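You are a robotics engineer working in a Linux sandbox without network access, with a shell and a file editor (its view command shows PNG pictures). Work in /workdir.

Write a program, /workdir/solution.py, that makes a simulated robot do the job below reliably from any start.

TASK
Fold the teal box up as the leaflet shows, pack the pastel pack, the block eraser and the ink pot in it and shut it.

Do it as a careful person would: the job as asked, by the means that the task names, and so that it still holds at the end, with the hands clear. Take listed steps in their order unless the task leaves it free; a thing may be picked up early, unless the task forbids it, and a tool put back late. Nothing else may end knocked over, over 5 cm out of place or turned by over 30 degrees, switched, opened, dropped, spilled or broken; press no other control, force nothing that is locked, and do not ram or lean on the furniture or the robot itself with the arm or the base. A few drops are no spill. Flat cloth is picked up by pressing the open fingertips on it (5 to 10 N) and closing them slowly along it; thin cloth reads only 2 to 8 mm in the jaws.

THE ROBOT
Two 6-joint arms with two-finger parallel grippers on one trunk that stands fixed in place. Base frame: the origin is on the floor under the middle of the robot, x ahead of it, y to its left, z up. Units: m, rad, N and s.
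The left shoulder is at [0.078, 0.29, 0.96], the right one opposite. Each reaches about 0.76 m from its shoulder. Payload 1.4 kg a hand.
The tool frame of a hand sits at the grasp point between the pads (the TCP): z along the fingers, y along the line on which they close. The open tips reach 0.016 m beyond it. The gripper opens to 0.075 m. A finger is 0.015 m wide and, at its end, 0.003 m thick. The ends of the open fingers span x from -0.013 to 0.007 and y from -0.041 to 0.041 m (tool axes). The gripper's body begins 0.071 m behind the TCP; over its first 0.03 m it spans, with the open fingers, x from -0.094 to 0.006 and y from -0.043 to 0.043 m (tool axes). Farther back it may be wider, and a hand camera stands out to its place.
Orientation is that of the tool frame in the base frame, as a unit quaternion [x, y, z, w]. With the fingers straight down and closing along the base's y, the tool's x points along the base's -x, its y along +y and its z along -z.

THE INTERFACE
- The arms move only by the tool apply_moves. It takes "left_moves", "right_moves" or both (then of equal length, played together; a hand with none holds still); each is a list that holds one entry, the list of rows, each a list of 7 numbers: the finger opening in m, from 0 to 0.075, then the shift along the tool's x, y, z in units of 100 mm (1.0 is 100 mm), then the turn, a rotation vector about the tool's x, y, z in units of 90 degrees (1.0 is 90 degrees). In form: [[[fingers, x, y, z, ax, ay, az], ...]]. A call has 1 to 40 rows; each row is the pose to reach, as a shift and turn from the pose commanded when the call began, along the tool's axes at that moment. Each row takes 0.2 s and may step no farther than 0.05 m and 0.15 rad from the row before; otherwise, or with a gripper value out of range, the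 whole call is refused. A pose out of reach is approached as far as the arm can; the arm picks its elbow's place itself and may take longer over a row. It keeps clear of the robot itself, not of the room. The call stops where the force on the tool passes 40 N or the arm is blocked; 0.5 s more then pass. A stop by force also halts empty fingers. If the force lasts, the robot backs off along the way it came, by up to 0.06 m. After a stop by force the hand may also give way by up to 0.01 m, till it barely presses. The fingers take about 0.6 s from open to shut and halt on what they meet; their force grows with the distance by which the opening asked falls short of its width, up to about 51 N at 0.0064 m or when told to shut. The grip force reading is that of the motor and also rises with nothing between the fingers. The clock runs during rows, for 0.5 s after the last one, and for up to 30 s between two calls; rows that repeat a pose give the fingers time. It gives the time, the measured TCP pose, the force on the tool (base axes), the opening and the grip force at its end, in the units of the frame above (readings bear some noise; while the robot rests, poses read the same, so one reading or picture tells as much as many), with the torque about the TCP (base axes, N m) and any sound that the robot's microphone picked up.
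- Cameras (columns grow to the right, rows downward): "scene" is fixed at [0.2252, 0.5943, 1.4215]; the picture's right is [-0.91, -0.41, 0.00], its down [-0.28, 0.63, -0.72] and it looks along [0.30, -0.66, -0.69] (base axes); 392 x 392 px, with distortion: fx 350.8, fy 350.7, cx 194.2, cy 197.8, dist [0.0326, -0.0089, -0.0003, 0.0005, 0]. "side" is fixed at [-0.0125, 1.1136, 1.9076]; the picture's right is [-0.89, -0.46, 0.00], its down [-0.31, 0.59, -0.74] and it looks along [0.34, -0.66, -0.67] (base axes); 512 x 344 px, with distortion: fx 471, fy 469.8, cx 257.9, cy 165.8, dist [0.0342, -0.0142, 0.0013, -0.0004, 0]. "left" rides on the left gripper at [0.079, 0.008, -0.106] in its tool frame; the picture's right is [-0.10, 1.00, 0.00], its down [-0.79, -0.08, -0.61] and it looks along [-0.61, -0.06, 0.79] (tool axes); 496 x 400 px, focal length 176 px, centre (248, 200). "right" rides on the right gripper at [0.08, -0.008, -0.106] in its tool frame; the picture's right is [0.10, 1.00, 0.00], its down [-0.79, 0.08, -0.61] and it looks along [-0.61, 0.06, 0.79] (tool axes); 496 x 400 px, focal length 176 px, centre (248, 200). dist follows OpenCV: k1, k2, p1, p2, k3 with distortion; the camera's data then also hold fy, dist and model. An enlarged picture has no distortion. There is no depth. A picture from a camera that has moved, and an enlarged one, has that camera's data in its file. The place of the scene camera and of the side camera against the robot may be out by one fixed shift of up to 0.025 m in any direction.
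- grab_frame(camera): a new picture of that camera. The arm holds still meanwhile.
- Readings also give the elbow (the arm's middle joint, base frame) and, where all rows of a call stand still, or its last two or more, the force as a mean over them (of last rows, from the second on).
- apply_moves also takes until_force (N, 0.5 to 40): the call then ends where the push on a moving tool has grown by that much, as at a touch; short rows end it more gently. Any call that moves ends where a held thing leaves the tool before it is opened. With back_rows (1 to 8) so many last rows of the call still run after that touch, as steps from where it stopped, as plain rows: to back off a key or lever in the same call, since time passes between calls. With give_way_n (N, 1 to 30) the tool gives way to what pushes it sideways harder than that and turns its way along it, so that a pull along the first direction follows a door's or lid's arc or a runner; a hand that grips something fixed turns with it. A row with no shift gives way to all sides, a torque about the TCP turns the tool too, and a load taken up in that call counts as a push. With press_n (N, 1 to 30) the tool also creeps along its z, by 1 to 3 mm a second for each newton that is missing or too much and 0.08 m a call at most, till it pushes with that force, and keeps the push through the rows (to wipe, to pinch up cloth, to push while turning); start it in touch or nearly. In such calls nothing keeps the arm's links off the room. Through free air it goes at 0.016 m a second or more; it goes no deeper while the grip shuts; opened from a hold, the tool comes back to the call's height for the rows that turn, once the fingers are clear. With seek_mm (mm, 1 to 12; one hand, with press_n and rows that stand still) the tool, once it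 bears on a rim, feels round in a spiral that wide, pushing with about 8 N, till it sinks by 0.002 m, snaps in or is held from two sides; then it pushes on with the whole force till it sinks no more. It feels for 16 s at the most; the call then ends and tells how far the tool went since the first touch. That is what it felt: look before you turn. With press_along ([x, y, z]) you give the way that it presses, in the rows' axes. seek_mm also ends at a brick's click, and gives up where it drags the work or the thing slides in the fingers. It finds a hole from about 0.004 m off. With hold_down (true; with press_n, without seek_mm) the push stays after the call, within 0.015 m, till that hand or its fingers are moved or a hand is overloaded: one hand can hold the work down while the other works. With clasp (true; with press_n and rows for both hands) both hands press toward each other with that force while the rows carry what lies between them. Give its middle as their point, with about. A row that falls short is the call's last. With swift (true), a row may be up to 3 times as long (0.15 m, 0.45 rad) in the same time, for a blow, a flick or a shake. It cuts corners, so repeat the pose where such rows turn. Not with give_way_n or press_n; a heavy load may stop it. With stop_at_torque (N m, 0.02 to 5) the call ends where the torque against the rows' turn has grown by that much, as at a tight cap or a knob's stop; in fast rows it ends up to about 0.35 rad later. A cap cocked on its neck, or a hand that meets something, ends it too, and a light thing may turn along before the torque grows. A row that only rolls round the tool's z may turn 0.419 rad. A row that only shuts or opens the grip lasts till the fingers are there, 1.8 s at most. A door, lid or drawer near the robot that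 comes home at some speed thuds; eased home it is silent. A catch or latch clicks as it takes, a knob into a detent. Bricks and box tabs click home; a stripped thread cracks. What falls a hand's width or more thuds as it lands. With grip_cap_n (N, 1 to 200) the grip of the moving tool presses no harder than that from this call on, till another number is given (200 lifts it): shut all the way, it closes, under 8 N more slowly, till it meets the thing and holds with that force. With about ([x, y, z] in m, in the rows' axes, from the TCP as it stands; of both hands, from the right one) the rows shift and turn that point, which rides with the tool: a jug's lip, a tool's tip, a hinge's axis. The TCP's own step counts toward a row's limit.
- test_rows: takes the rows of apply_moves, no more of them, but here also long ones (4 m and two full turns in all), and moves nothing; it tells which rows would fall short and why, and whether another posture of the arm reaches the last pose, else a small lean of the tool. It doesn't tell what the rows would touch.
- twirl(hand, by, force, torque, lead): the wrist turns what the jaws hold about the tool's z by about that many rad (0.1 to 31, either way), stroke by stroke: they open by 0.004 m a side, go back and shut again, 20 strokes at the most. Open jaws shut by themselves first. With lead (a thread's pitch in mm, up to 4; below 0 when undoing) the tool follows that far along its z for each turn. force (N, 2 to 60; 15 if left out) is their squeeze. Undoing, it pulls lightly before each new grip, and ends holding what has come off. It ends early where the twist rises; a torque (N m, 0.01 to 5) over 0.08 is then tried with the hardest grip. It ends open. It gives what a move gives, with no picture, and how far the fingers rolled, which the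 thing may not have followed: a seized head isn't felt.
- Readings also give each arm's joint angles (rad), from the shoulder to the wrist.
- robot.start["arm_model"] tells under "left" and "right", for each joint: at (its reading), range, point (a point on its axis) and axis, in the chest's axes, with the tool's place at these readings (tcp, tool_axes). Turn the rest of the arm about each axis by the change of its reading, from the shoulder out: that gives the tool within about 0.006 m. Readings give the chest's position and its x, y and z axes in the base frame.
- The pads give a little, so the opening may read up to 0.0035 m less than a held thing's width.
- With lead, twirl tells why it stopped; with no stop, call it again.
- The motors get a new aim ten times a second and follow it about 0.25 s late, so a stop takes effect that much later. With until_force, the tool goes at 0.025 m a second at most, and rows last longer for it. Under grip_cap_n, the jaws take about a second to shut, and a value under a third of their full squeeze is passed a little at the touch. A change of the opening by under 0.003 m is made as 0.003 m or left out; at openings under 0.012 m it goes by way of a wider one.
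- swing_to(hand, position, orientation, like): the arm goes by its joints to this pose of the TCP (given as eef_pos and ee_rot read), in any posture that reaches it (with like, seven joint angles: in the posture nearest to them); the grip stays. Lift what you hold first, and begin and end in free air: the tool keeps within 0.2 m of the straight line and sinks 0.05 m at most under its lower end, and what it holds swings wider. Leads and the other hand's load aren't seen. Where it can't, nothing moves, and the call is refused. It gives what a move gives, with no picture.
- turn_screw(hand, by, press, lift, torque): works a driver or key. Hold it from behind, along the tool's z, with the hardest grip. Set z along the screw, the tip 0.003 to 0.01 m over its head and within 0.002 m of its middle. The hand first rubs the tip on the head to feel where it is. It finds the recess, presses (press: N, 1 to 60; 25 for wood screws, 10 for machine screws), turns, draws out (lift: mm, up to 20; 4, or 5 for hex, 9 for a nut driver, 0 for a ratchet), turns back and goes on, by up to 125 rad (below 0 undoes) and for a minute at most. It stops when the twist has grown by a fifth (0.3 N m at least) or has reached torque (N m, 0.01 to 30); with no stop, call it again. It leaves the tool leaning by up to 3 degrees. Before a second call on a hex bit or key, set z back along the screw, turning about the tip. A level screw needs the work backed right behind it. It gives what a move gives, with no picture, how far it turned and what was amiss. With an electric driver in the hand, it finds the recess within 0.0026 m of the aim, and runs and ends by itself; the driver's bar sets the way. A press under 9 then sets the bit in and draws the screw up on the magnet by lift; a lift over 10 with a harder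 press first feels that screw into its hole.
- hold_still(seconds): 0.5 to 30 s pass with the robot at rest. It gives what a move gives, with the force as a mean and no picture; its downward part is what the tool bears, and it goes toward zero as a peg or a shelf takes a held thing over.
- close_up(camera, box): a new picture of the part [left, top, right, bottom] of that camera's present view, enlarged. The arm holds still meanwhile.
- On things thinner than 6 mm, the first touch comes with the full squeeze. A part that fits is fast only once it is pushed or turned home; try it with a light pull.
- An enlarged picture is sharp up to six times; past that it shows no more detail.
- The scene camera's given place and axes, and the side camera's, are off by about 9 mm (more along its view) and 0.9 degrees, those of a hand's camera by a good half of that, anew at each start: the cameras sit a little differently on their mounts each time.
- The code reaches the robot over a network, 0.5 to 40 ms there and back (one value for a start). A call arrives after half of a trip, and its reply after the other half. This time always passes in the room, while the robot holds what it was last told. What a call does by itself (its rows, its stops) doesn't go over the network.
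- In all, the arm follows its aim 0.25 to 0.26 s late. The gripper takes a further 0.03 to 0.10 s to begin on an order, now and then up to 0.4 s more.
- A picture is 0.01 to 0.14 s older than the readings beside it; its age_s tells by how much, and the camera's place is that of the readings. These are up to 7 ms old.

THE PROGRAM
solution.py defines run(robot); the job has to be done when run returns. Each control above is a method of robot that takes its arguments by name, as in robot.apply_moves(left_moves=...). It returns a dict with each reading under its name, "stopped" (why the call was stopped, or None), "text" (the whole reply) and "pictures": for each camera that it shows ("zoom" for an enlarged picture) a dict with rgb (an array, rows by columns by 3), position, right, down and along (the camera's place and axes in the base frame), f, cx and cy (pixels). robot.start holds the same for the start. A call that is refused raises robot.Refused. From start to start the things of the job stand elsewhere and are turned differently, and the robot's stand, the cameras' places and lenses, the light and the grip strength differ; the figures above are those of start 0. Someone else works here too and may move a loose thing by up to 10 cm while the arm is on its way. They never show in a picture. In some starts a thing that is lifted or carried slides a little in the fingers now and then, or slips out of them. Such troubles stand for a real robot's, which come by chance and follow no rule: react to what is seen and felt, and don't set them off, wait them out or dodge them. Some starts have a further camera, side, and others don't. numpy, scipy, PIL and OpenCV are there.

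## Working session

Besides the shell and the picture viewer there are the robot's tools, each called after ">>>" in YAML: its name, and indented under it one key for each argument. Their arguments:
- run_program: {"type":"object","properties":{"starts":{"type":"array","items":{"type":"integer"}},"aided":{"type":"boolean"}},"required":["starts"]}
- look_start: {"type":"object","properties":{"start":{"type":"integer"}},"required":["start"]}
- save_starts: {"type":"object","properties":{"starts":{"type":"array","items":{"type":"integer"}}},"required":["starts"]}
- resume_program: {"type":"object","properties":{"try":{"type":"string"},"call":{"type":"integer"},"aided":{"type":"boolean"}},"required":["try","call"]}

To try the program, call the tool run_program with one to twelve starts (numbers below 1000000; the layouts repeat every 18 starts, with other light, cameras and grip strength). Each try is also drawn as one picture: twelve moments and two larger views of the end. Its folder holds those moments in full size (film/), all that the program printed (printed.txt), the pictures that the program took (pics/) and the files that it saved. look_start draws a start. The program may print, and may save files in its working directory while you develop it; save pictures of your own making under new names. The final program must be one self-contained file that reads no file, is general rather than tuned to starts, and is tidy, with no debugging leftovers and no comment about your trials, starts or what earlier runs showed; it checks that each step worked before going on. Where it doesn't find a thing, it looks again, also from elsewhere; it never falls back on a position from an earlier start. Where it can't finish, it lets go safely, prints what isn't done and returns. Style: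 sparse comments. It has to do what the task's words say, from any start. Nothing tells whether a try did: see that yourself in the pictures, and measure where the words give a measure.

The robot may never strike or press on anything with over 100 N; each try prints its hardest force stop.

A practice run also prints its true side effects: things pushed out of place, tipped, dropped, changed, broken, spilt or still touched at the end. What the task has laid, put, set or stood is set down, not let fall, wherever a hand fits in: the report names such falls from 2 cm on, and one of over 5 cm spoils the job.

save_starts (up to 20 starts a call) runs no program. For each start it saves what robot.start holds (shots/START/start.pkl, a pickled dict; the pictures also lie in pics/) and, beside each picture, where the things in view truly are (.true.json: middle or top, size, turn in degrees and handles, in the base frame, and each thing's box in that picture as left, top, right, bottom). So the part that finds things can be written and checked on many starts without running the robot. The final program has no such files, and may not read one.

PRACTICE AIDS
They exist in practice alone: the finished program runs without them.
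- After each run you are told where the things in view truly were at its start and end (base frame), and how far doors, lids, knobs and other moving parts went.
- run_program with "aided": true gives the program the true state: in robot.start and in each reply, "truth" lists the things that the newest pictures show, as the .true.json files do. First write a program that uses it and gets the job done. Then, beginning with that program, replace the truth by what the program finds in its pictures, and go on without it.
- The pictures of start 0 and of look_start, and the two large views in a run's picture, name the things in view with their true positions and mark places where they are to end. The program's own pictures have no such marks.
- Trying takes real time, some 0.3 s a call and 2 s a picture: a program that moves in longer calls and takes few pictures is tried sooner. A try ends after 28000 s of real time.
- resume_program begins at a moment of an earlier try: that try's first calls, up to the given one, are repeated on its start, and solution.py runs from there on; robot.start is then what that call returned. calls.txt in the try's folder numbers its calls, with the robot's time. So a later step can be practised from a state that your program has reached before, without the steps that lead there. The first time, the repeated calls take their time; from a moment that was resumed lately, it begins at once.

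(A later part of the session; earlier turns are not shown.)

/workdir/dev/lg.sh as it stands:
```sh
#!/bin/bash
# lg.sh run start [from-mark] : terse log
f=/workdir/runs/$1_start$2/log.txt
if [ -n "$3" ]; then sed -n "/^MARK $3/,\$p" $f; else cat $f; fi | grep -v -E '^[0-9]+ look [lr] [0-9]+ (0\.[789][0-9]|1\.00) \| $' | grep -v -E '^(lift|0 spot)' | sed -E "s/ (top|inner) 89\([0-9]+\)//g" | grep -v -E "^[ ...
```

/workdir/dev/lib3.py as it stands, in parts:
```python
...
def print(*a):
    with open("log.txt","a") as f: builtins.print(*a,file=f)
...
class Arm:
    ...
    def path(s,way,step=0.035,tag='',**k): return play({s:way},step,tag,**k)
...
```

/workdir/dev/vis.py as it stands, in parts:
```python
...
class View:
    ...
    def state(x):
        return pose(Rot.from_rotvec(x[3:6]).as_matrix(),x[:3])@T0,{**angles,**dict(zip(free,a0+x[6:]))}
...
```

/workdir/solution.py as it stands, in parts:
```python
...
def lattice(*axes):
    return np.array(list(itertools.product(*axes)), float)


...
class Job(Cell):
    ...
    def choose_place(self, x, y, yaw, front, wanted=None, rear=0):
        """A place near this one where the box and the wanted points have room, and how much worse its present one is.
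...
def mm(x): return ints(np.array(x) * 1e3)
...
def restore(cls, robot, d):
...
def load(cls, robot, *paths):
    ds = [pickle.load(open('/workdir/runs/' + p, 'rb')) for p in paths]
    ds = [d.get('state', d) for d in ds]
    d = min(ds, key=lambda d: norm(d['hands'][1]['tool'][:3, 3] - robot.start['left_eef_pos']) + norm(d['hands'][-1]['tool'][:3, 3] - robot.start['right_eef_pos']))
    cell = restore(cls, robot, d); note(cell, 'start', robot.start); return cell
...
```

```bash
cd /workdir && for s in 132 135 137 138 139 140 141 142; do echo "== $s"; grep -E '>>|!!|MOVED shirt' runs/079_start$s/log.txt | grep -v -E 'held thing left|heard: (a )?click' | sed -E 's/ out of reach, approached as far as the arm can//; s/; the commanded pose is now the measured one//' | cut -c1-190; done; for r in runs/0{63,64,66,67,68}_start{30,48,66,84}; do [ -f $r/log.txt ] && echo $r && grep -E 'MOVED shirt' $r/log.txt | sed -E 's/ e-?[0-9].*MOVED/ MOVED/' | cut -c1-90; done
```

```text
== 132
205 look l 224 0.83 | MOVED shirt 0,6,-1
256 carried l@-73,45,25 e2,1,-2 f0,0,0 g2 | box 0.318 0.058 -1 t0 MOVED shirt 0,4,0
== 135
   >> 92 stopped in row 3 (right hand): the arm was blocked
92 !! fold up the right side: a move was cut short  | box 0.380 0.081 0 t0 RS 37
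== 137
253 !! fold in the left wing: the right hand does not reach  | 
   >> 276 left hand: row 3 (row 3: the arm would meet the other arm; short by 0.004 m and 0.0 rad)
276 !! fold in the left wing: a move was cut short  | LW 15
   >> 487 right hand: row 16 (row 16: the arm would meet the robot's body; short by 0.013 m and 0.0 rad)
487 !! pack the things: a move was cut short  | 
== 138
131 carried l@11,-123,34 e1,-1,3 f0,0,-1 g2 | box 0.326 0.117 0 t2 MOVED shirt -3,8,1 MOVED pack -1,-25,-5 LS 97 front 2 top 1
   >> 150 right hand: row 1 (row 1: the arm would meet the robot's body; short by 0.004 m and 0.017 rad)
150 !! fold in the right front ear: a move was cut short  | RS 92 RFE 7
208 rolled l@46,83,10 e3,2,-16 f-1,0,2 g4 | MOVED shirt -6,-8,0 LBE 121 LS 78
228 rolled l@-55,72,28 e-1,2,-2 f1,-1,0 g4 | MOVED shirt -23,29,19 LS 86 LFE 99
   >> 233 left hand: row 12 (row 12: the arm would meet the robot's body; short by 0.001 m and 0.07 rad)
233 !! fold in the left front ear: a move was cut short  | 
   >> 284 left hand: row 16 (row 16: the arm would meet the robot's body; short by 0.003 m and 0.0 rad)
284 !! roll in the front wall: a move was cut short  | 
   >> 399 stopped in row 3 (right hand): the arm was blocked
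399 !! fold in the right wing: a move was cut short  | 
== 139
   >> 45 stopped in row 3 (right hand): the arm was blocked (hand on something outside)
45 !! fold up the right side: a move was cut short  | RS 3
== 140
   >> 469 right hand: row 1 (row 1: the arm can't take that pose from this posture; short by 0.0 m and 0.052 rad)
469 !! pack the things: a move was cut short  | 
== 141
   >> 317 stopped in row 3 (right hand): the arm was blocked
317 !! fold in the right wing: a move was cut short  | RW 33
== 142
439 !! pack the things: no hand reaches  | 
runs/063_start30
runs/064_start30
runs/066_start48
runs/068_start66
126 carried l@12,-123,33 MOVED pack -4,-26,-4 LS 98 front 2 top 1
240 rolled l@-52,72,27 MOVED shirt -21,17,16 LS 87 LFE 99
322 carried l@2,98,26 MOVED shirt 16,-18,-16 LS 76
324 look l 231 0.80 LBE 90(86) | MOVED shirt 0,6,0
```

View /workdir/runs/079_start138/film.png

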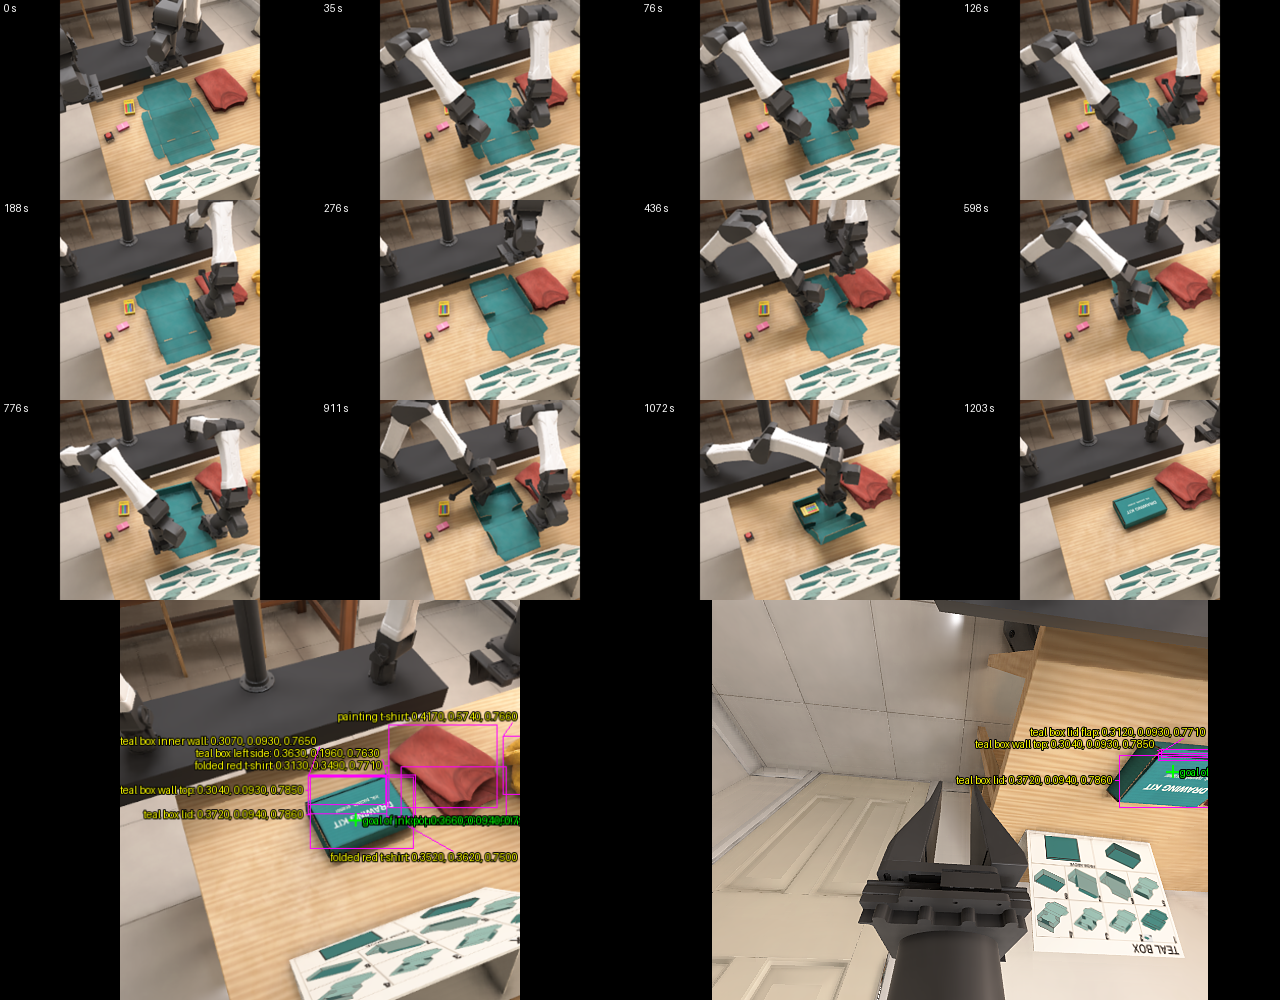

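```bash
cd /workdir/tmp && cat > k3.py <<'EOF'
import sys, pickle, glob, os; sys.path.insert(0, '/workdir')
import solution as S
from solution import *
S.say = lambda *a: None; S.log = lambda *a: None
for d in sorted(glob.glob('/workdir/runs/07[89]_start*')):
    n = int(d.split('start')[1])
    if 126 <= n <= 131 and n != 130: pass
    out = '%d L%d' % (n, n % 18)
    for mark_, s, e in ('03', -1, -1), ('04', 1, 1), ('05', 1, -1):
        j = restore(Job, None, pickle.load(open(d + '/state_%s.pkl' % mark_, 'rb')))
        if mark_ == '03': out += ' at ' + mm(j.state[:2])
        a, ga = j.choose_place(0.365, 0.11, 0, -0.03)
        b, gb = j.choose_place(0.365, 0.11, 0, -0.03, lattice([e * 0.06], [s * 0.14], [0]))
        out += ' | %s %.3f -> %s %.3f' % (mm(a[:2]), ga, mm(b[:2]), gb) if max(ga, gb) > 0.015 else ' | -'
    print(out)
EOF
python3 k3.py; cd ..; W=150 dev/lg.sh 079 138 02 | grep -E "berth|plan|carried|MARK|!!" | cut -c1-110 | head -42
```

```text
120 L12 at 325,111 | - | 315,100 -0.002 -> 315,60 0.139 | 315,100 0.009 -> 315,60 0.160
121 L13 at 350,132 | 365,140 0.026 -> 365,130 0.017 | - | -
122 L14 at 364,187 | 365,170 0.013 -> 365,180 0.023 | - | -
123 L15 at 365,132 | - | - | -
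124 L16 at 367,113 | - | - | -
125 L17 at 365,108 | - | - | -
126 L0 at 361,112 | - | - | -
127 L1 at 363,109 | - | - | -
128 L2 at 361,107 | - | - | -
129 L3 at 359,96 | - | - | 365,100 0.015 -> 365,100 0.015
130 L4 at 381,118 | 365,110 0.022 -> 365,110 0.022 | - | -
131 L5 at 359,125 | - | - | -
132 L6 at 359,87 | - | 365,100 0.010 -> 365,70 0.037 | 365,90 0.008 -> 365,80 0.032
133 L7 at 358,108 | - | - | -
134 L8 at 367,107 | - | - | -
135 L9 at 360,78 | - | - | -
136 L10 at 367,120 | - | - | -
137 L11 at 361,107 | - | - | -
138 L12 at 322,109 | - | 315,100 -0.002 -> 315,60 0.128 | 315,100 0.001 -> 315,70 0.136
139 L13 at 359,132 | 365,130 0.012 -> 365,130 0.032 | - | -
140 L14 at 364,188 | 365,180 0.012 -> 385,170 0.027 | - | -
141 L15 at 365,126 | - | - | 365,110 0.016 -> 365,110 0.016
142 L16 at 361,105 | - | - | -
143 L17 at 361,105 | - | - | -
MARK 02 133 t219 {'LBE': -1, 'RBE': -1, 'LS': 80, 'RS': 80, 'RFE': -1, 'top': 1, 'LFE': -1}
plan right back ear 0,150 (80, 1, 0)
MARK 03 146 t250 {'LBE': -1, 'RBE': 85, 'LS': 80, 'RS': 78, 'RFE': -1, 'top': 1, 'LFE': -1, 'inner': 1}
plan right front ear 40,125 (80, -1, -24)
150 !! fold in the right front ear: a move was cut short  | RS 92 RFE 7
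plan right front ear 0,55 (80, 1, 0)
plan right front ear 46,125 (80, -1, -24)
plan right front ear 74,150 (80, -1, 0)
MARK 04 193 t357 {'LBE': -1, 'RBE': 85, 'LS': 80, 'RS': 76, 'RFE': 84, 'top': 1, 'LFE': -1, 'inner': 1}
plan left back ear 0,125 (80, -1, 0)
plan left back ear 88,150 (80, 1, 0)
MARK 05 222 t427 {'LBE': 86, 'RBE': 85, 'LS': 78, 'RS': 76, 'RFE': 84, 'top': 1, 'LFE': 2, 'inner': 1}
plan left front ear 0,100 (80, -1, 0)
plan left front ear 72,150 (80, 1, 0)
233 !! fold in the left front ear: a move was cut short  | 
plan left front ear 73,150 (80, 1, 0)
MARK 06 259 t512 {'LBE': 86, 'RBE': 85, 'LS': 76, 'RS': 76, 'RFE': 84, 'top': 1, 'LFE': 84, 'inner': 1}
plan rock (-1, 8) 62.0 0.09
plan front -8
284 !! roll in the front wall: a move was cut short  | 
plan front -12
plan front -12
MARK 07 341 t671 {'LBE': 86, 'RBE': 85, 'LS': 89, 'RS': 89, 'front': 89, 'RFE': 90, 'top': 80, 'LFE': 90, 'inn
berth 312,90 -6.0 gain 0.062
348 carried l@1,75,30 e2,2,1 f0,-1,-1 g2 | box 0.321 0.098 -5 t1
MARK 08 388 t758 {'LW': 94, 'LBE': 86, 'RBE': 85, 'LS': 90, 'RS': 89, 'front': 89, 'RFE': 90, 'top': 80, 'LFE'
399 !! fold in the right wing: a move was cut short  | 
berth 320,90 0.0 gain 0.013
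414 carried l@8,98,25 e1,0,-2 f0,0,1 g2 | box 0.330 0.094 -1 t0
MARK 09 453 t893 {'LW': 94, 'LBE': 86, 'RW': 95, 'RBE': 85, 'LS': 90, 'RS': 89, 'front': 89, 'RFE': 90, 'top':
plan back (5, 56)
MARK 10 469 t938 {'back': 46, 'LW': 90, 'LBE': 86, 'RW': 95, 'RBE': 87, 'LS': 90, 'RS': 89, 'front': 89, 'RFE'
plan flap -25 40 120 0
MARK 11 485 t980 {'flap': 66, 'back': 40, 'LW': 90, 'LBE': 86, 'RW': 95, 'RBE': 86, 'LS': 90, 'RS': 88, 'front
berth 365,90 0.0 gain 0.048
492 carried l@46,98,30 e0,0,0 f0,0,-1 g2 | box 0.372 0.092 1 t1
plan pastel pack 3 0 -48/0 -48/0 21,-167
plan pastel pack 6 45 -17/8 -255/8 5,-35
plan pastel pack 6 45 -18/8 90/8 -11,-42
MARK 12 515 t1047 {'flap': 66, 'back': 40, 'LW': 90, 'LBE': 86, 'RW': 95, 'RBE': 86, 'LS': 90, 'RS': 88, 'fron
plan block eraser 6 28 -267/8 0/8 -3,28
plan block eraser 6 28 -264/8 0/8 -3,28
```

```bash
cd /workdir && ls && wc -l src/*.py && cat dev/b.sh && cat dev/final.py && cat tmp/sub.py
```

```text
dev
pics
runs
shots
solution.py
src
start0
tmp
    76 src/a_math.py
   299 src/b_model.py
   297 src/c_arm.py
   325 src/d_cell.py
   968 src/e_job.py
    19 src/f_run.py
    92 src/h_dev.py
  2076 total
#!/bin/bash
# b.sh experiment.py : dev build
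cd /workdir && cat src/a_math.py src/b_model.py src/c_arm.py src/d_cell.py src/e_*.py src/f_run.py src/h_dev.py $1 > solution.py && echo "run = guarded(main)" >> solution.py && python3 -c "import solution" && echo built
import re, glob, ast, sys
text = ''.join(open(f).read() for f in sorted(glob.glob('/workdir/src/[a-f]_*.py')))
lines = [l for l in text.split('\n') if not l.rstrip().endswith('#D')]
text = '\n'.join(lines).rstrip() + '\n'
text = re.sub(r'\n{4,}', '\n\n\n', text)
tree = ast.parse(text)
names = {n.id for n in ast.walk(tree) if isinstance(n, ast.Name)}
assert not names & {'D', 'log', 'say', 'seen', 'report', 'spotted', 'note', 'ints', 'mm', 'open', 'pickle'}, names & {'D', 'log', 'say', 'seen', 'report', 'spotted', 'note', 'ints', 'mm', 'open', 'pickle'}
assert 'truth' not in text
open(sys.argv[1] if len(sys.argv) > 1 else '/workdir/solution.py', 'w').write(text)
used = [n.attr for n in ast.walk(tree) if isinstance(n, ast.Attribute)] + [n.id for n in ast.walk(tree) if isinstance(n, ast.Name) and isinstance(n.ctx, ast.Load)]
print('unused', [n.name for n in ast.walk(tree) if isinstance(n, (ast.FunctionDef, ast.ClassDef)) and n.name not in used and n.name not in ('run', '__init__')],
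      [t.id for n in tree.body if isinstance(n, ast.Assign) for t in ast.walk(n.targets[0]) if isinstance(t, ast.Name) and t.id not in used])
print(text.count('\n'), 'lines; long:', sum(len(l) > 120 for l in text.split('\n')))
def sub(path, *pairs):
    s = open(path).read()
    for a, b in zip(pairs[::2], pairs[1::2]):
        assert s.count(a) == 1, (s.count(a), a)
        s = s.replace(a, b)
    open(path, 'w').write(s)
```

```bash
cd /workdir && cat src/c_arm.py
```

```text
# ---------------------------------------------------------------- the arms

JOINTS = [0, 1, 3, 4, 5, 6]
STIFFNESS = vec(80, 80, 80, 10, 10, 10)
FRICTION = vec(3.5, 20, 11, 14, 12, 10) / 1e3
JOLT = vec(8, 12, 18, 25, 25, 20) / 1e3
STRETCHED = 0.38
TIP = 0.016
# No part of a hand may be sent both nearer and lower than this.
TRUNK = vec(0.167, 0.862)
HULL = np.r_[lattice((-94, 6), (-50, 50), (-71, -110)), lattice((-80, -8), (-36, 36), (-160, -220)),
             lattice((60, 100), (-22, 22), (-92, -130)), lattice((-97, 6), (-40, 40), [-44])] / 1e3
BALLS = np.array([*lattice((-70, -20), (-28, 28), [-90], [30]), (-45, 0, -185, 42), (-45, 0, -50, 25),
                  (-15, 0, -45, 22), (-10, 0, -10, 16), (35, 0, -120, 18), (80, 0, -108, 26)]) / 1e3
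EASE = dict(push=ZERO, bias=np.zeros(6))


def backed(pose, depth=0.035):
    p, R = pose
    return p - depth * R[:, 2], R


def raised(pose, height):
    return pose[0] + height * UP, pose[1]


def trail(poses, **options):
    return [dict(p=p, R=R, **options) for p, R in poses]


def spare(points, pose, gap):
    """How far a hand, with its fingertips at this pose, keeps from some points."""
    x, y, z = ((points - pose[0]) @ pose[1]).T
    fingers = z, x - 0.007, (1.3 * z - x - 0.005) / 1.64, -x - 0.097, abs(y) - gap / 2 - 0.003 + 0.28 * z.clip(-0.09)
    body, camera = (z + 0.087, abs(x + 0.044) - 0.053, abs(y) - 0.07), (z + 0.1, abs(x - 0.05) - 0.05, abs(y) - 0.025)
    return min(np.max(part, 0).min() for part in (fingers, body, camera))


class Chain:
    """One arm's kinematics."""

    def __init__(self, model, chest):
        self.rest, self.limits, self.point, self.axis = (
            np.array(model[key])[JOINTS] for key in ('at', 'range', 'point', 'axis'))
        self.point += chest
        self.limits[2, 0] = STRETCHED
        self.axis /= norm(self.axis)[:, None]
        self.tcp = np.array(model['tcp']) + chest
        self.tool = Rotation.from_matrix(np.array(model['tool_axes']).T).as_matrix()

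    def joints(self, q):
        """The TCP's place and axes, and each joint's."""
        R, t, points, axes = np.eye(3), ZERO, [], []
        for point, axis, angle in zip(self.point, self.axis, np.degrees(q - self.rest)):
            points.append(R @ point + t)
            axes.append(R @ axis)
            R = R @ turn(axis, angle)
            t = points[-1] - R @ point
        return R @ self.tcp + t, R @ self.tool, np.array(points), np.array(axes)

    def forward(self, q):
        """The TCP's place, axes and Jacobian."""
        p, R, points, axes = self.joints(q)
        return p, R, np.c_[np.cross(axes, p - points), axes].T

    def balls(self, q):
        """Centres and radii of balls that cover the forearm and the hand."""
        p, R, points, axes = self.joints(q)
        motor = points[4] + 0.045 * axes[4] * np.sign(axes[4] @ (points[4] - points[3]))
        arm = np.r_[np.linspace(points[2], points[3], 6), points[4:], [motor]]
        return np.r_[arm, p + BALLS[:, :3] @ R.T], np.r_[np.full(len(arm), 0.042), BALLS[:, 3]]

    def inverse(self, p, R, q, margin):
        weight = vec(1, 1, 1, 0.2, 0.2, 0.2)
        for _ in range(25):
            at, axes, J = self.forward(q)
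            miss = np.r_[p - at, rotvec(R @ axes.T)] * weight
            if norm(miss) < 2e-5:
                break
            J = J * weight[:, None]
            step = J.T @ np.linalg.solve(J @ J.T + 1e-4 * np.eye(6), miss)
            q, before = np.clip(q + step * min(1, 0.6 / abs(step).max()), *(self.limits + [margin, -margin]).T), q
            if abs(q - before).max() < 1e-5:
                break
        return q if norm(miss) < 1e-3 else None


class Hand:
    """One arm. Its soft joints are led by the load and the friction they have to overcome."""

    def __init__(self, cell, name, start):
        self.cell, self.name, self.side = cell, name, 1 if name == 'left' else -1
        self.chain = Chain(start['arm_model'][name], np.array(start['chest position']))
        self.read(start)
        self.finger, self.gap, self.grip, self.adrift = 0, self.opening, None, True
        self.resume()
        self.mount = np.linalg.inv(self.sent) @ View(start['pictures'][name]).pose
        self.looked_from = np.zeros(9)

    def read(self, reply):
        R = Rotation.from_quat(reply[self.name + '_ee_rot']).as_matrix()
        self.tool = frame(R, reply[self.name + '_eef_pos'])
        self.q = np.array(reply[self.name + '_joint angles'])[JOINTS]
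        exact = self.chain.inverse(self.tool[:3, 3], R, self.q, -0.1)
        self.q = self.q if exact is None else exact
        self.opening = reply[self.name + '_opening']

    def resume(self):
        """Starts afresh from where the hand is."""
        self.sent, self.told, self.aim = self.tool, self.q, self.q
        self.way, self.bias, self.push = np.zeros(6), np.zeros(6), ZERO

    def point(self, gap):
        """The working point: between the fingertips, or the inner face of one."""
        return vec(0, self.finger * gap / 2, TIP)

    def place(self, q, gap):
        p, R, J = self.chain.forward(q + self.cell.offset(self))
        T = np.linalg.inv(self.cell.box())
        lever = R @ self.point(gap)
        J = np.r_[T[:3, :3] @ (J[:3] + np.cross(J[3:].T, lever).T), T[:3, :3] @ J[3:]]
        return apply(T, p + lever), T[:3, :3] @ R, J

    @property
    def at(self):
        return self.place(self.q, self.opening)[0]

    @property
    def goal(self):
        return self.place(self.aim, self.gap)[:2]

    def solve(self, p, R, gap=0, near=None, margin=0.04):
        box, offset = self.cell.box(), self.cell.offset(self)
        p, R = apply(box, p - R @ self.point(gap)), box[:3, :3] @ R
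        if near is None:
            near = self.chain.rest.copy()
            near[5] = 0
            here, axes, J = self.chain.forward(near)
            shoulder = self.chain.point[0]
            swing = bearing(*(p - shoulder)[:2]) - bearing(*(here - shoulder)[:2])
            near[0] += np.radians(swing) * J[5, 0]
            near[5] = np.radians(wrap(bearing(*R[:2, 1]) - bearing(*axes[:2, 1]) - swing)) * J[5, 5]
        q = self.chain.inverse(p, R, near + offset, margin)
        return None if q is None else q - offset

    def command(self, gap, bias, push):
        """The joint angles and the opening to ask for, so that the hand gets to its aim and pushes there."""
        q = self.aim + self.way * FRICTION + bias + push @ self.place(self.aim, gap)[2][:3] / STIFFNESS
        p, R, J = self.chain.forward(q)
        lack = TRUNK - (p + HULL @ R.T)[:, ::2]
        if (lack > 0).all(1).any():
            x, z = lack[(lack > 0).all(1)].max(0)
            q = q + np.linalg.solve(J, np.r_[x * U if x < z else z * UP, ZERO])
        return np.r_[np.clip(q, *(self.chain.limits + [0.02, -0.02]).T), gap if self.grip is None else self.grip]

    def rows_for(self, stop):
        p, R = self.goal
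        to, axes = self.place(stop['q'], self.gap)[:2] if 'q' in stop else (stop.get('p', p), stop.get('R', R))
        return int(np.ceil(max(stop.get('rows', 1), norm(to - p) / stop.get('pace', 0.04),
                               norm(rotvec(R.T @ axes)) / 0.135, abs(stop.get('gap', self.gap) - self.gap) / 0.026,
                               norm(stop.get('push', self.push) - self.push) / 4)))

    def expand(self, stop, count):
        """Joint commands that lead to a stop: p and R or q, gap, grip, bias and push."""
        (p, R), start, commands = self.goal, self.aim, []
        self.grip = stop.get('grip', self.grip)
        for t in np.arange(1, count + 1) / count:
            gap, bias, push = (old + t * (stop.get(key, old) - old)
                               for key, old in (('gap', self.gap), ('bias', self.bias), ('push', self.push)))
            if 'q' in stop:
                q = start + t * (stop['q'] - start)
            else:
                q = self.solve(p + t * (stop.get('p', p) - p), slerp(R, stop.get('R', R), t), gap, self.aim)
            if q is None:
                raise Trouble(f'the {self.name} hand does not reach')
            self.way, self.aim = np.clip(self.way + (q - self.aim) / 0.003, -1, 1), q
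            commands.append(self.command(gap, bias, push))
        self.gap, self.bias, self.push = gap, bias, push
        return commands

    def strides(self, commands):
        """How many rows each command needs."""
        poses = [self.chain.forward(c[:6]) for c in [self.told] + commands]
        return [int(max(norm(b[0] - a[0]) / 0.048, norm(rotvec(a[1].T @ b[1])) / 0.144)) + 1
                for a, b in zip(poses, poses[1:])]

    def rows(self, commands):
        back, rows = np.linalg.inv(self.sent), []
        for command in commands:
            p, R, _ = self.chain.forward(command[:6])
            self.sent, self.told = frame(R, p), command[:6]
            T = back @ self.sent
            rows.append([float(np.clip(command[6], 0, 0.075)), *(T[:3, 3] * 10).tolist(),
                         *(rotvec(T[:3, :3]) * 2 / np.pi).tolist()])
        return [rows]

    def go(self, *stops, **options):
        return self.cell.play({self: stops}, **options)

    def reaches(self, poses, gap=0, margin=0.1):
        """Whether the hand can come down to the first pose and go on through the others."""
        q = None
        for i, (p, R) in enumerate(poses):
            q = self.solve(p, R, gap, q, margin)
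            if q is None or not self.clear(q) or self.apart(q) < 0.008:
                return False
            if i == 0 and self.above(p, R, gap, q, margin)[1] is None:
                return False
        return True

    def hull(self, q):
        p, R, _ = self.chain.forward(q + self.cell.offset(self))
        return p + HULL @ R.T

    def clear(self, q):
        """Whether the hand's body keeps off the table and the robot's trunk."""
        p, R, _ = self.chain.forward(q)
        beyond = (p + HULL @ R.T)[:, ::2] - TRUNK
        return self.hull(q)[:, 2].min() > self.cell.state[2] + 0.015 and beyond.max(1).min() > 0.004

    def apart(self, q):
        """The room left between this arm, at these joint angles, and the other."""
        other = self.cell.hands[-self.side]
        (a, r), (b, s) = (hand.chain.balls(at + self.cell.offset(hand)) for hand, at in ((self, q), (other, other.aim)))
        return (norm(a[:, None] - b) - r[:, None] - s).min()

    def above(self, p, R, gap, near, margin=0.04):
        """The lowest way out of a pose that clears the box."""
        rise = max(0, self.cell.height() + 0.03 - p[2])
        home = apply(np.linalg.inv(self.cell.box()), self.chain.point[0]) - p
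        for share in 0, 0.3, 0.6, 1:
            up = p + rise * (UP + share * home * [1, 1, 0] / norm(home[:2]))
            q = self.solve(up, R, gap, near, margin)
            if q is not None:
                break
        return up, q

    def release(self, gap):
        """Stops that take the load off, and only then open the fingers."""
        return [EASE, dict(rows=2)] * int(norm(self.push) > 3) + [dict(EASE, gap=gap, grip=None, rows=3)]

    def toward(self, end, step):
        """Stops that lead straight toward a place, as far as the arm reaches."""
        (p, R), q = self.goal, self.aim
        for to in np.linspace(p, end, int(norm(end - p) / step) + 2)[1:]:
            q = self.solve(to, R, self.gap, q)
            if q is None:
                return
            yield dict(q=q)

    def leave(self):
        """Stops that let go and lift the hand clear."""
        stops = [EASE] if self.grip is None else self.release(max(self.opening + 0.01, 0.02))
        return [*stops, *self.toward(self.above(*self.goal, self.gap, self.aim, 0.06)[0], 0.035)]

    def route(self, p, R, gap, finger=0):
        self.finger = finger
        q = self.solve(p, R, gap)
        q = None if q is None else self.above(p, R, gap, q)[1]
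        if q is None:
            raise Trouble(f'the {self.name} hand does not reach')
        return self.leave() + [dict(q=q, gap=gap), dict(p=p, R=R, pace=0.03)]

    def overhead(self, x, y):
        """The joint angles for a place high over the table, in the base frame."""
        back = np.linalg.inv(self.cell.box())
        poses = (self.solve(apply(back, vec(x, y, 0.98)), back[:3, :3] @ turn(V, -pitch) @ DOWN)
                 for pitch in range(0, 60, 10))
        return first(q for q in poses if q is not None)

    def parked(self):
        return self.overhead(0.28, self.side * 0.4)

    def park(self):
        if norm(self.aim - self.parked()) > 0.3:
            self.go(*self.leave(), dict(q=self.parked()))
        if self.adrift:
            self.cell.anchor(self, self.parked())

    def settle(self, within=0.003):
        """Works the hand onto its goal in free air."""
        for _ in range(3):
            p, _, J = self.place(self.aim, self.opening)
            miss = self.aim - self.q
            log('  settle', self.name[0], '%.1f' % (norm(self.at - p) * 1e3), mm(miss), ints(self.way)) if D.verbose else 0  #D
            if norm(self.at - p) < within and abs(miss).max() < 0.04:
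                return
            off = abs(miss) * np.maximum(norm(J[:3].T), 0.05) > within / 3
            self.bias = self.bias + 0.6 * miss * (off & (miss * self.way > 0))
            self.way = np.where(off, np.sign(miss), self.way)
            self.go(dict(q=self.aim))

    def catch_up(self, gain=0.8):
        """A bias that leans harder on the joints that trail."""
        return np.clip(self.bias + gain * (self.aim - self.q), -2.5 * JOLT, 2.5 * JOLT)
```

```bash
cd /workdir && python3 dev/final.py && cp solution.py tmp/final_080.py && cp -r src tmp/src_bak_080 && grep -n '#' solution.py | head -40
```

```text
unused [] []
1930 lines; long: 0
77:# ---------------------------------------------------------------- the blank
284:        # Ways to lie: the shapes that show, their tilt and their odds. Tumbles count only once it is upset.
376:# ---------------------------------------------------------------- the arms
384:# No part of a hand may be sent both nearer and lower than this.
672:# ---------------------------------------------------------------- the work cell
686:        # State: box x, y, z, yaw; each arm's lasting and local joint errors; later the box's first place.
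764:                # Card that plays between loose fingers stops the call, and both arms then lose their lead.
927:        # The folded tray looks much the same from either end.
975:        # Seen from before it, the table's front face passes for a strip of its top.
989:# ---------------------------------------------------------------- the job
993:# The lid's fold at which its flap hangs clear above the front wall.
995:# The middle of the crease, the panel's width, and how far to bend it so that it stays about upright.
```

>>> run_program:
  starts: [144]

```text
start 144: the program ran to its end; ended at 993 s after 483 calls; force stops 0; side effects: none; picture: runs/080_start144/film.png
truly, at the start (base frame, m): teal box middle [0.411, 0.104, 0.741], turned -85.0 degrees; pastel pack middle [0.433, -0.11, 0.748], turned -36.0 degrees; teal box inside top [0.413, 0.104, 0.743], turned -85.0 degrees; block eraser middle [0.319, -0.12, 0.748], turned 38.0 degrees; ink pot middle [0.638, -0.056, 0.755], turned 167.0 degrees; teal box front wall middle [0.326, 0.096, 0.741], turned to -0.0 degrees (shut 90.0, open 0.0); teal box left front ear middle [0.313, 0.219, 0.741], turned to -0.0 degrees (shut 90.0, open 0.0); teal box wall top middle [0.301, 0.094, 0.741], turned to -0.0 degrees (shut 90.0, open 0.0); teal box left side middle [0.4, 0.227, 0.741], turned to 0.0 degrees (shut 90.0, open 0.0); teal box inner wall middle [0.276, 0.092, 0.741], turned to 0.0 degrees (shut 90.0, open 0.0); teal box right front ear middle [0.334, -0.026, 0.741], turned to -0.0 degrees (shut 90.0, open 0.0); teal box back wall middle [0.496, 0.111, 0.741], turned to -0.0 degrees (shut 90.0, open 0.0); teal box left back ear middle [0.485, 0.234, 0.741], turned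 to 0.0 degrees (shut 90.0, open 0.0); teal box right side middle [0.422, -0.019, 0.741], turned to 0.0 degrees (shut 90.0, open 0.0); teal box right back ear middle [0.506, -0.011, 0.741], turned to 0.0 degrees (shut 90.0, open 0.0); teal box lid middle [0.577, 0.118, 0.741], turned to -0.0 degrees (shut 90.0, open 0.0)
truly, at the end (base frame, m): teal box middle [0.354, 0.105, 0.741], turned -87.0 degrees; pastel pack middle [0.354, 0.056, 0.751], turned -87.0 degrees; teal box inside top [0.355, 0.106, 0.743], turned -87.0 degrees; block eraser middle [0.349, 0.11, 0.751], turned -102.0 degrees; ink pot middle [0.347, 0.174, 0.758], turned -86.0 degrees; folded red t-shirt middle [0.445, 0.42, 0.771], turned -89.0 degrees; folded red t-shirt middle [0.455, 0.424, 0.75], turned -91.0 degrees; teal box left lid wing middle [0.352, 0.203, 0.77], turned to 90.0 degrees (shut 90.0, open 0.0); teal box left side middle [0.348, 0.207, 0.763], turned to 89.1 degrees (shut 90.0, open 0.0); teal box left front ear middle [0.289, 0.177, 0.763], turned to 89.5 degrees (shut 90.0, open 0.0); teal box left back ear middle [0.41, 0.186, 0.763], turned to 89.3 degrees (shut 90.0, open 0.0); teal box wall top middle [0.293, 0.102, 0.785], turned to 84.8 degrees (shut 90.0, open 0.0); teal box lid middle [0.361, 0.106, 0.785], turned to 92.1 degrees (shut 90.0, open 0.0); teal box lid flap middle [0.301, 0.102, 0.769], turned to 87.2 degrees (shut 90.0, open 0.0); teal box inner wall middle [0.297, 0.102, 0.764], turned to 94.2 degrees (shut 90.0, open 0.0); teal box front wall middle [0.289, 0.102, 0.763], turned to 89.3 degrees (shut 90.0, open 0.0)
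truly, parts that move: teal box front wall turns from 90 (shut) to 0 (open) degrees: -0 at the start, -0 to 91.5 on the way, 89.3 at the end; teal box left front ear turns from 90 (shut) to 0 (open) degrees: -0 at the start, -1.6 to 144.4 on the way, 89.5 at the end; teal box wall top turns from 90 (shut) to 0 (open) degrees: -0 at the start, -0 to 95.9 on the way, 84.8 at the end; teal box left side turns from 90 (shut) to 0 (open) degrees: 0 at the start, 0 to 135.1 on the way, 89.1 at the end; teal box inner wall turns from 90 (shut) to 0 (open) degrees: 0 at the start, 0 to 111.1 on the way, 94.2 at the end; teal box right front ear turns from 90 (shut) to 0 (open) degrees: -0 at the start, -2.6 to 144.2 on the way, 89.5 at the end; teal box back wall turns from 90 (shut) to 0 (open) degrees: -0 at the start, -0.5 to 90.6 on the way, 87 at the end; teal box left back ear turns from 90 (shut) to 0 (open) degrees: 0 at the start, -1.6 to 146.5 on the way, 89.3 at the end
The box is folded, packed and shut.
```

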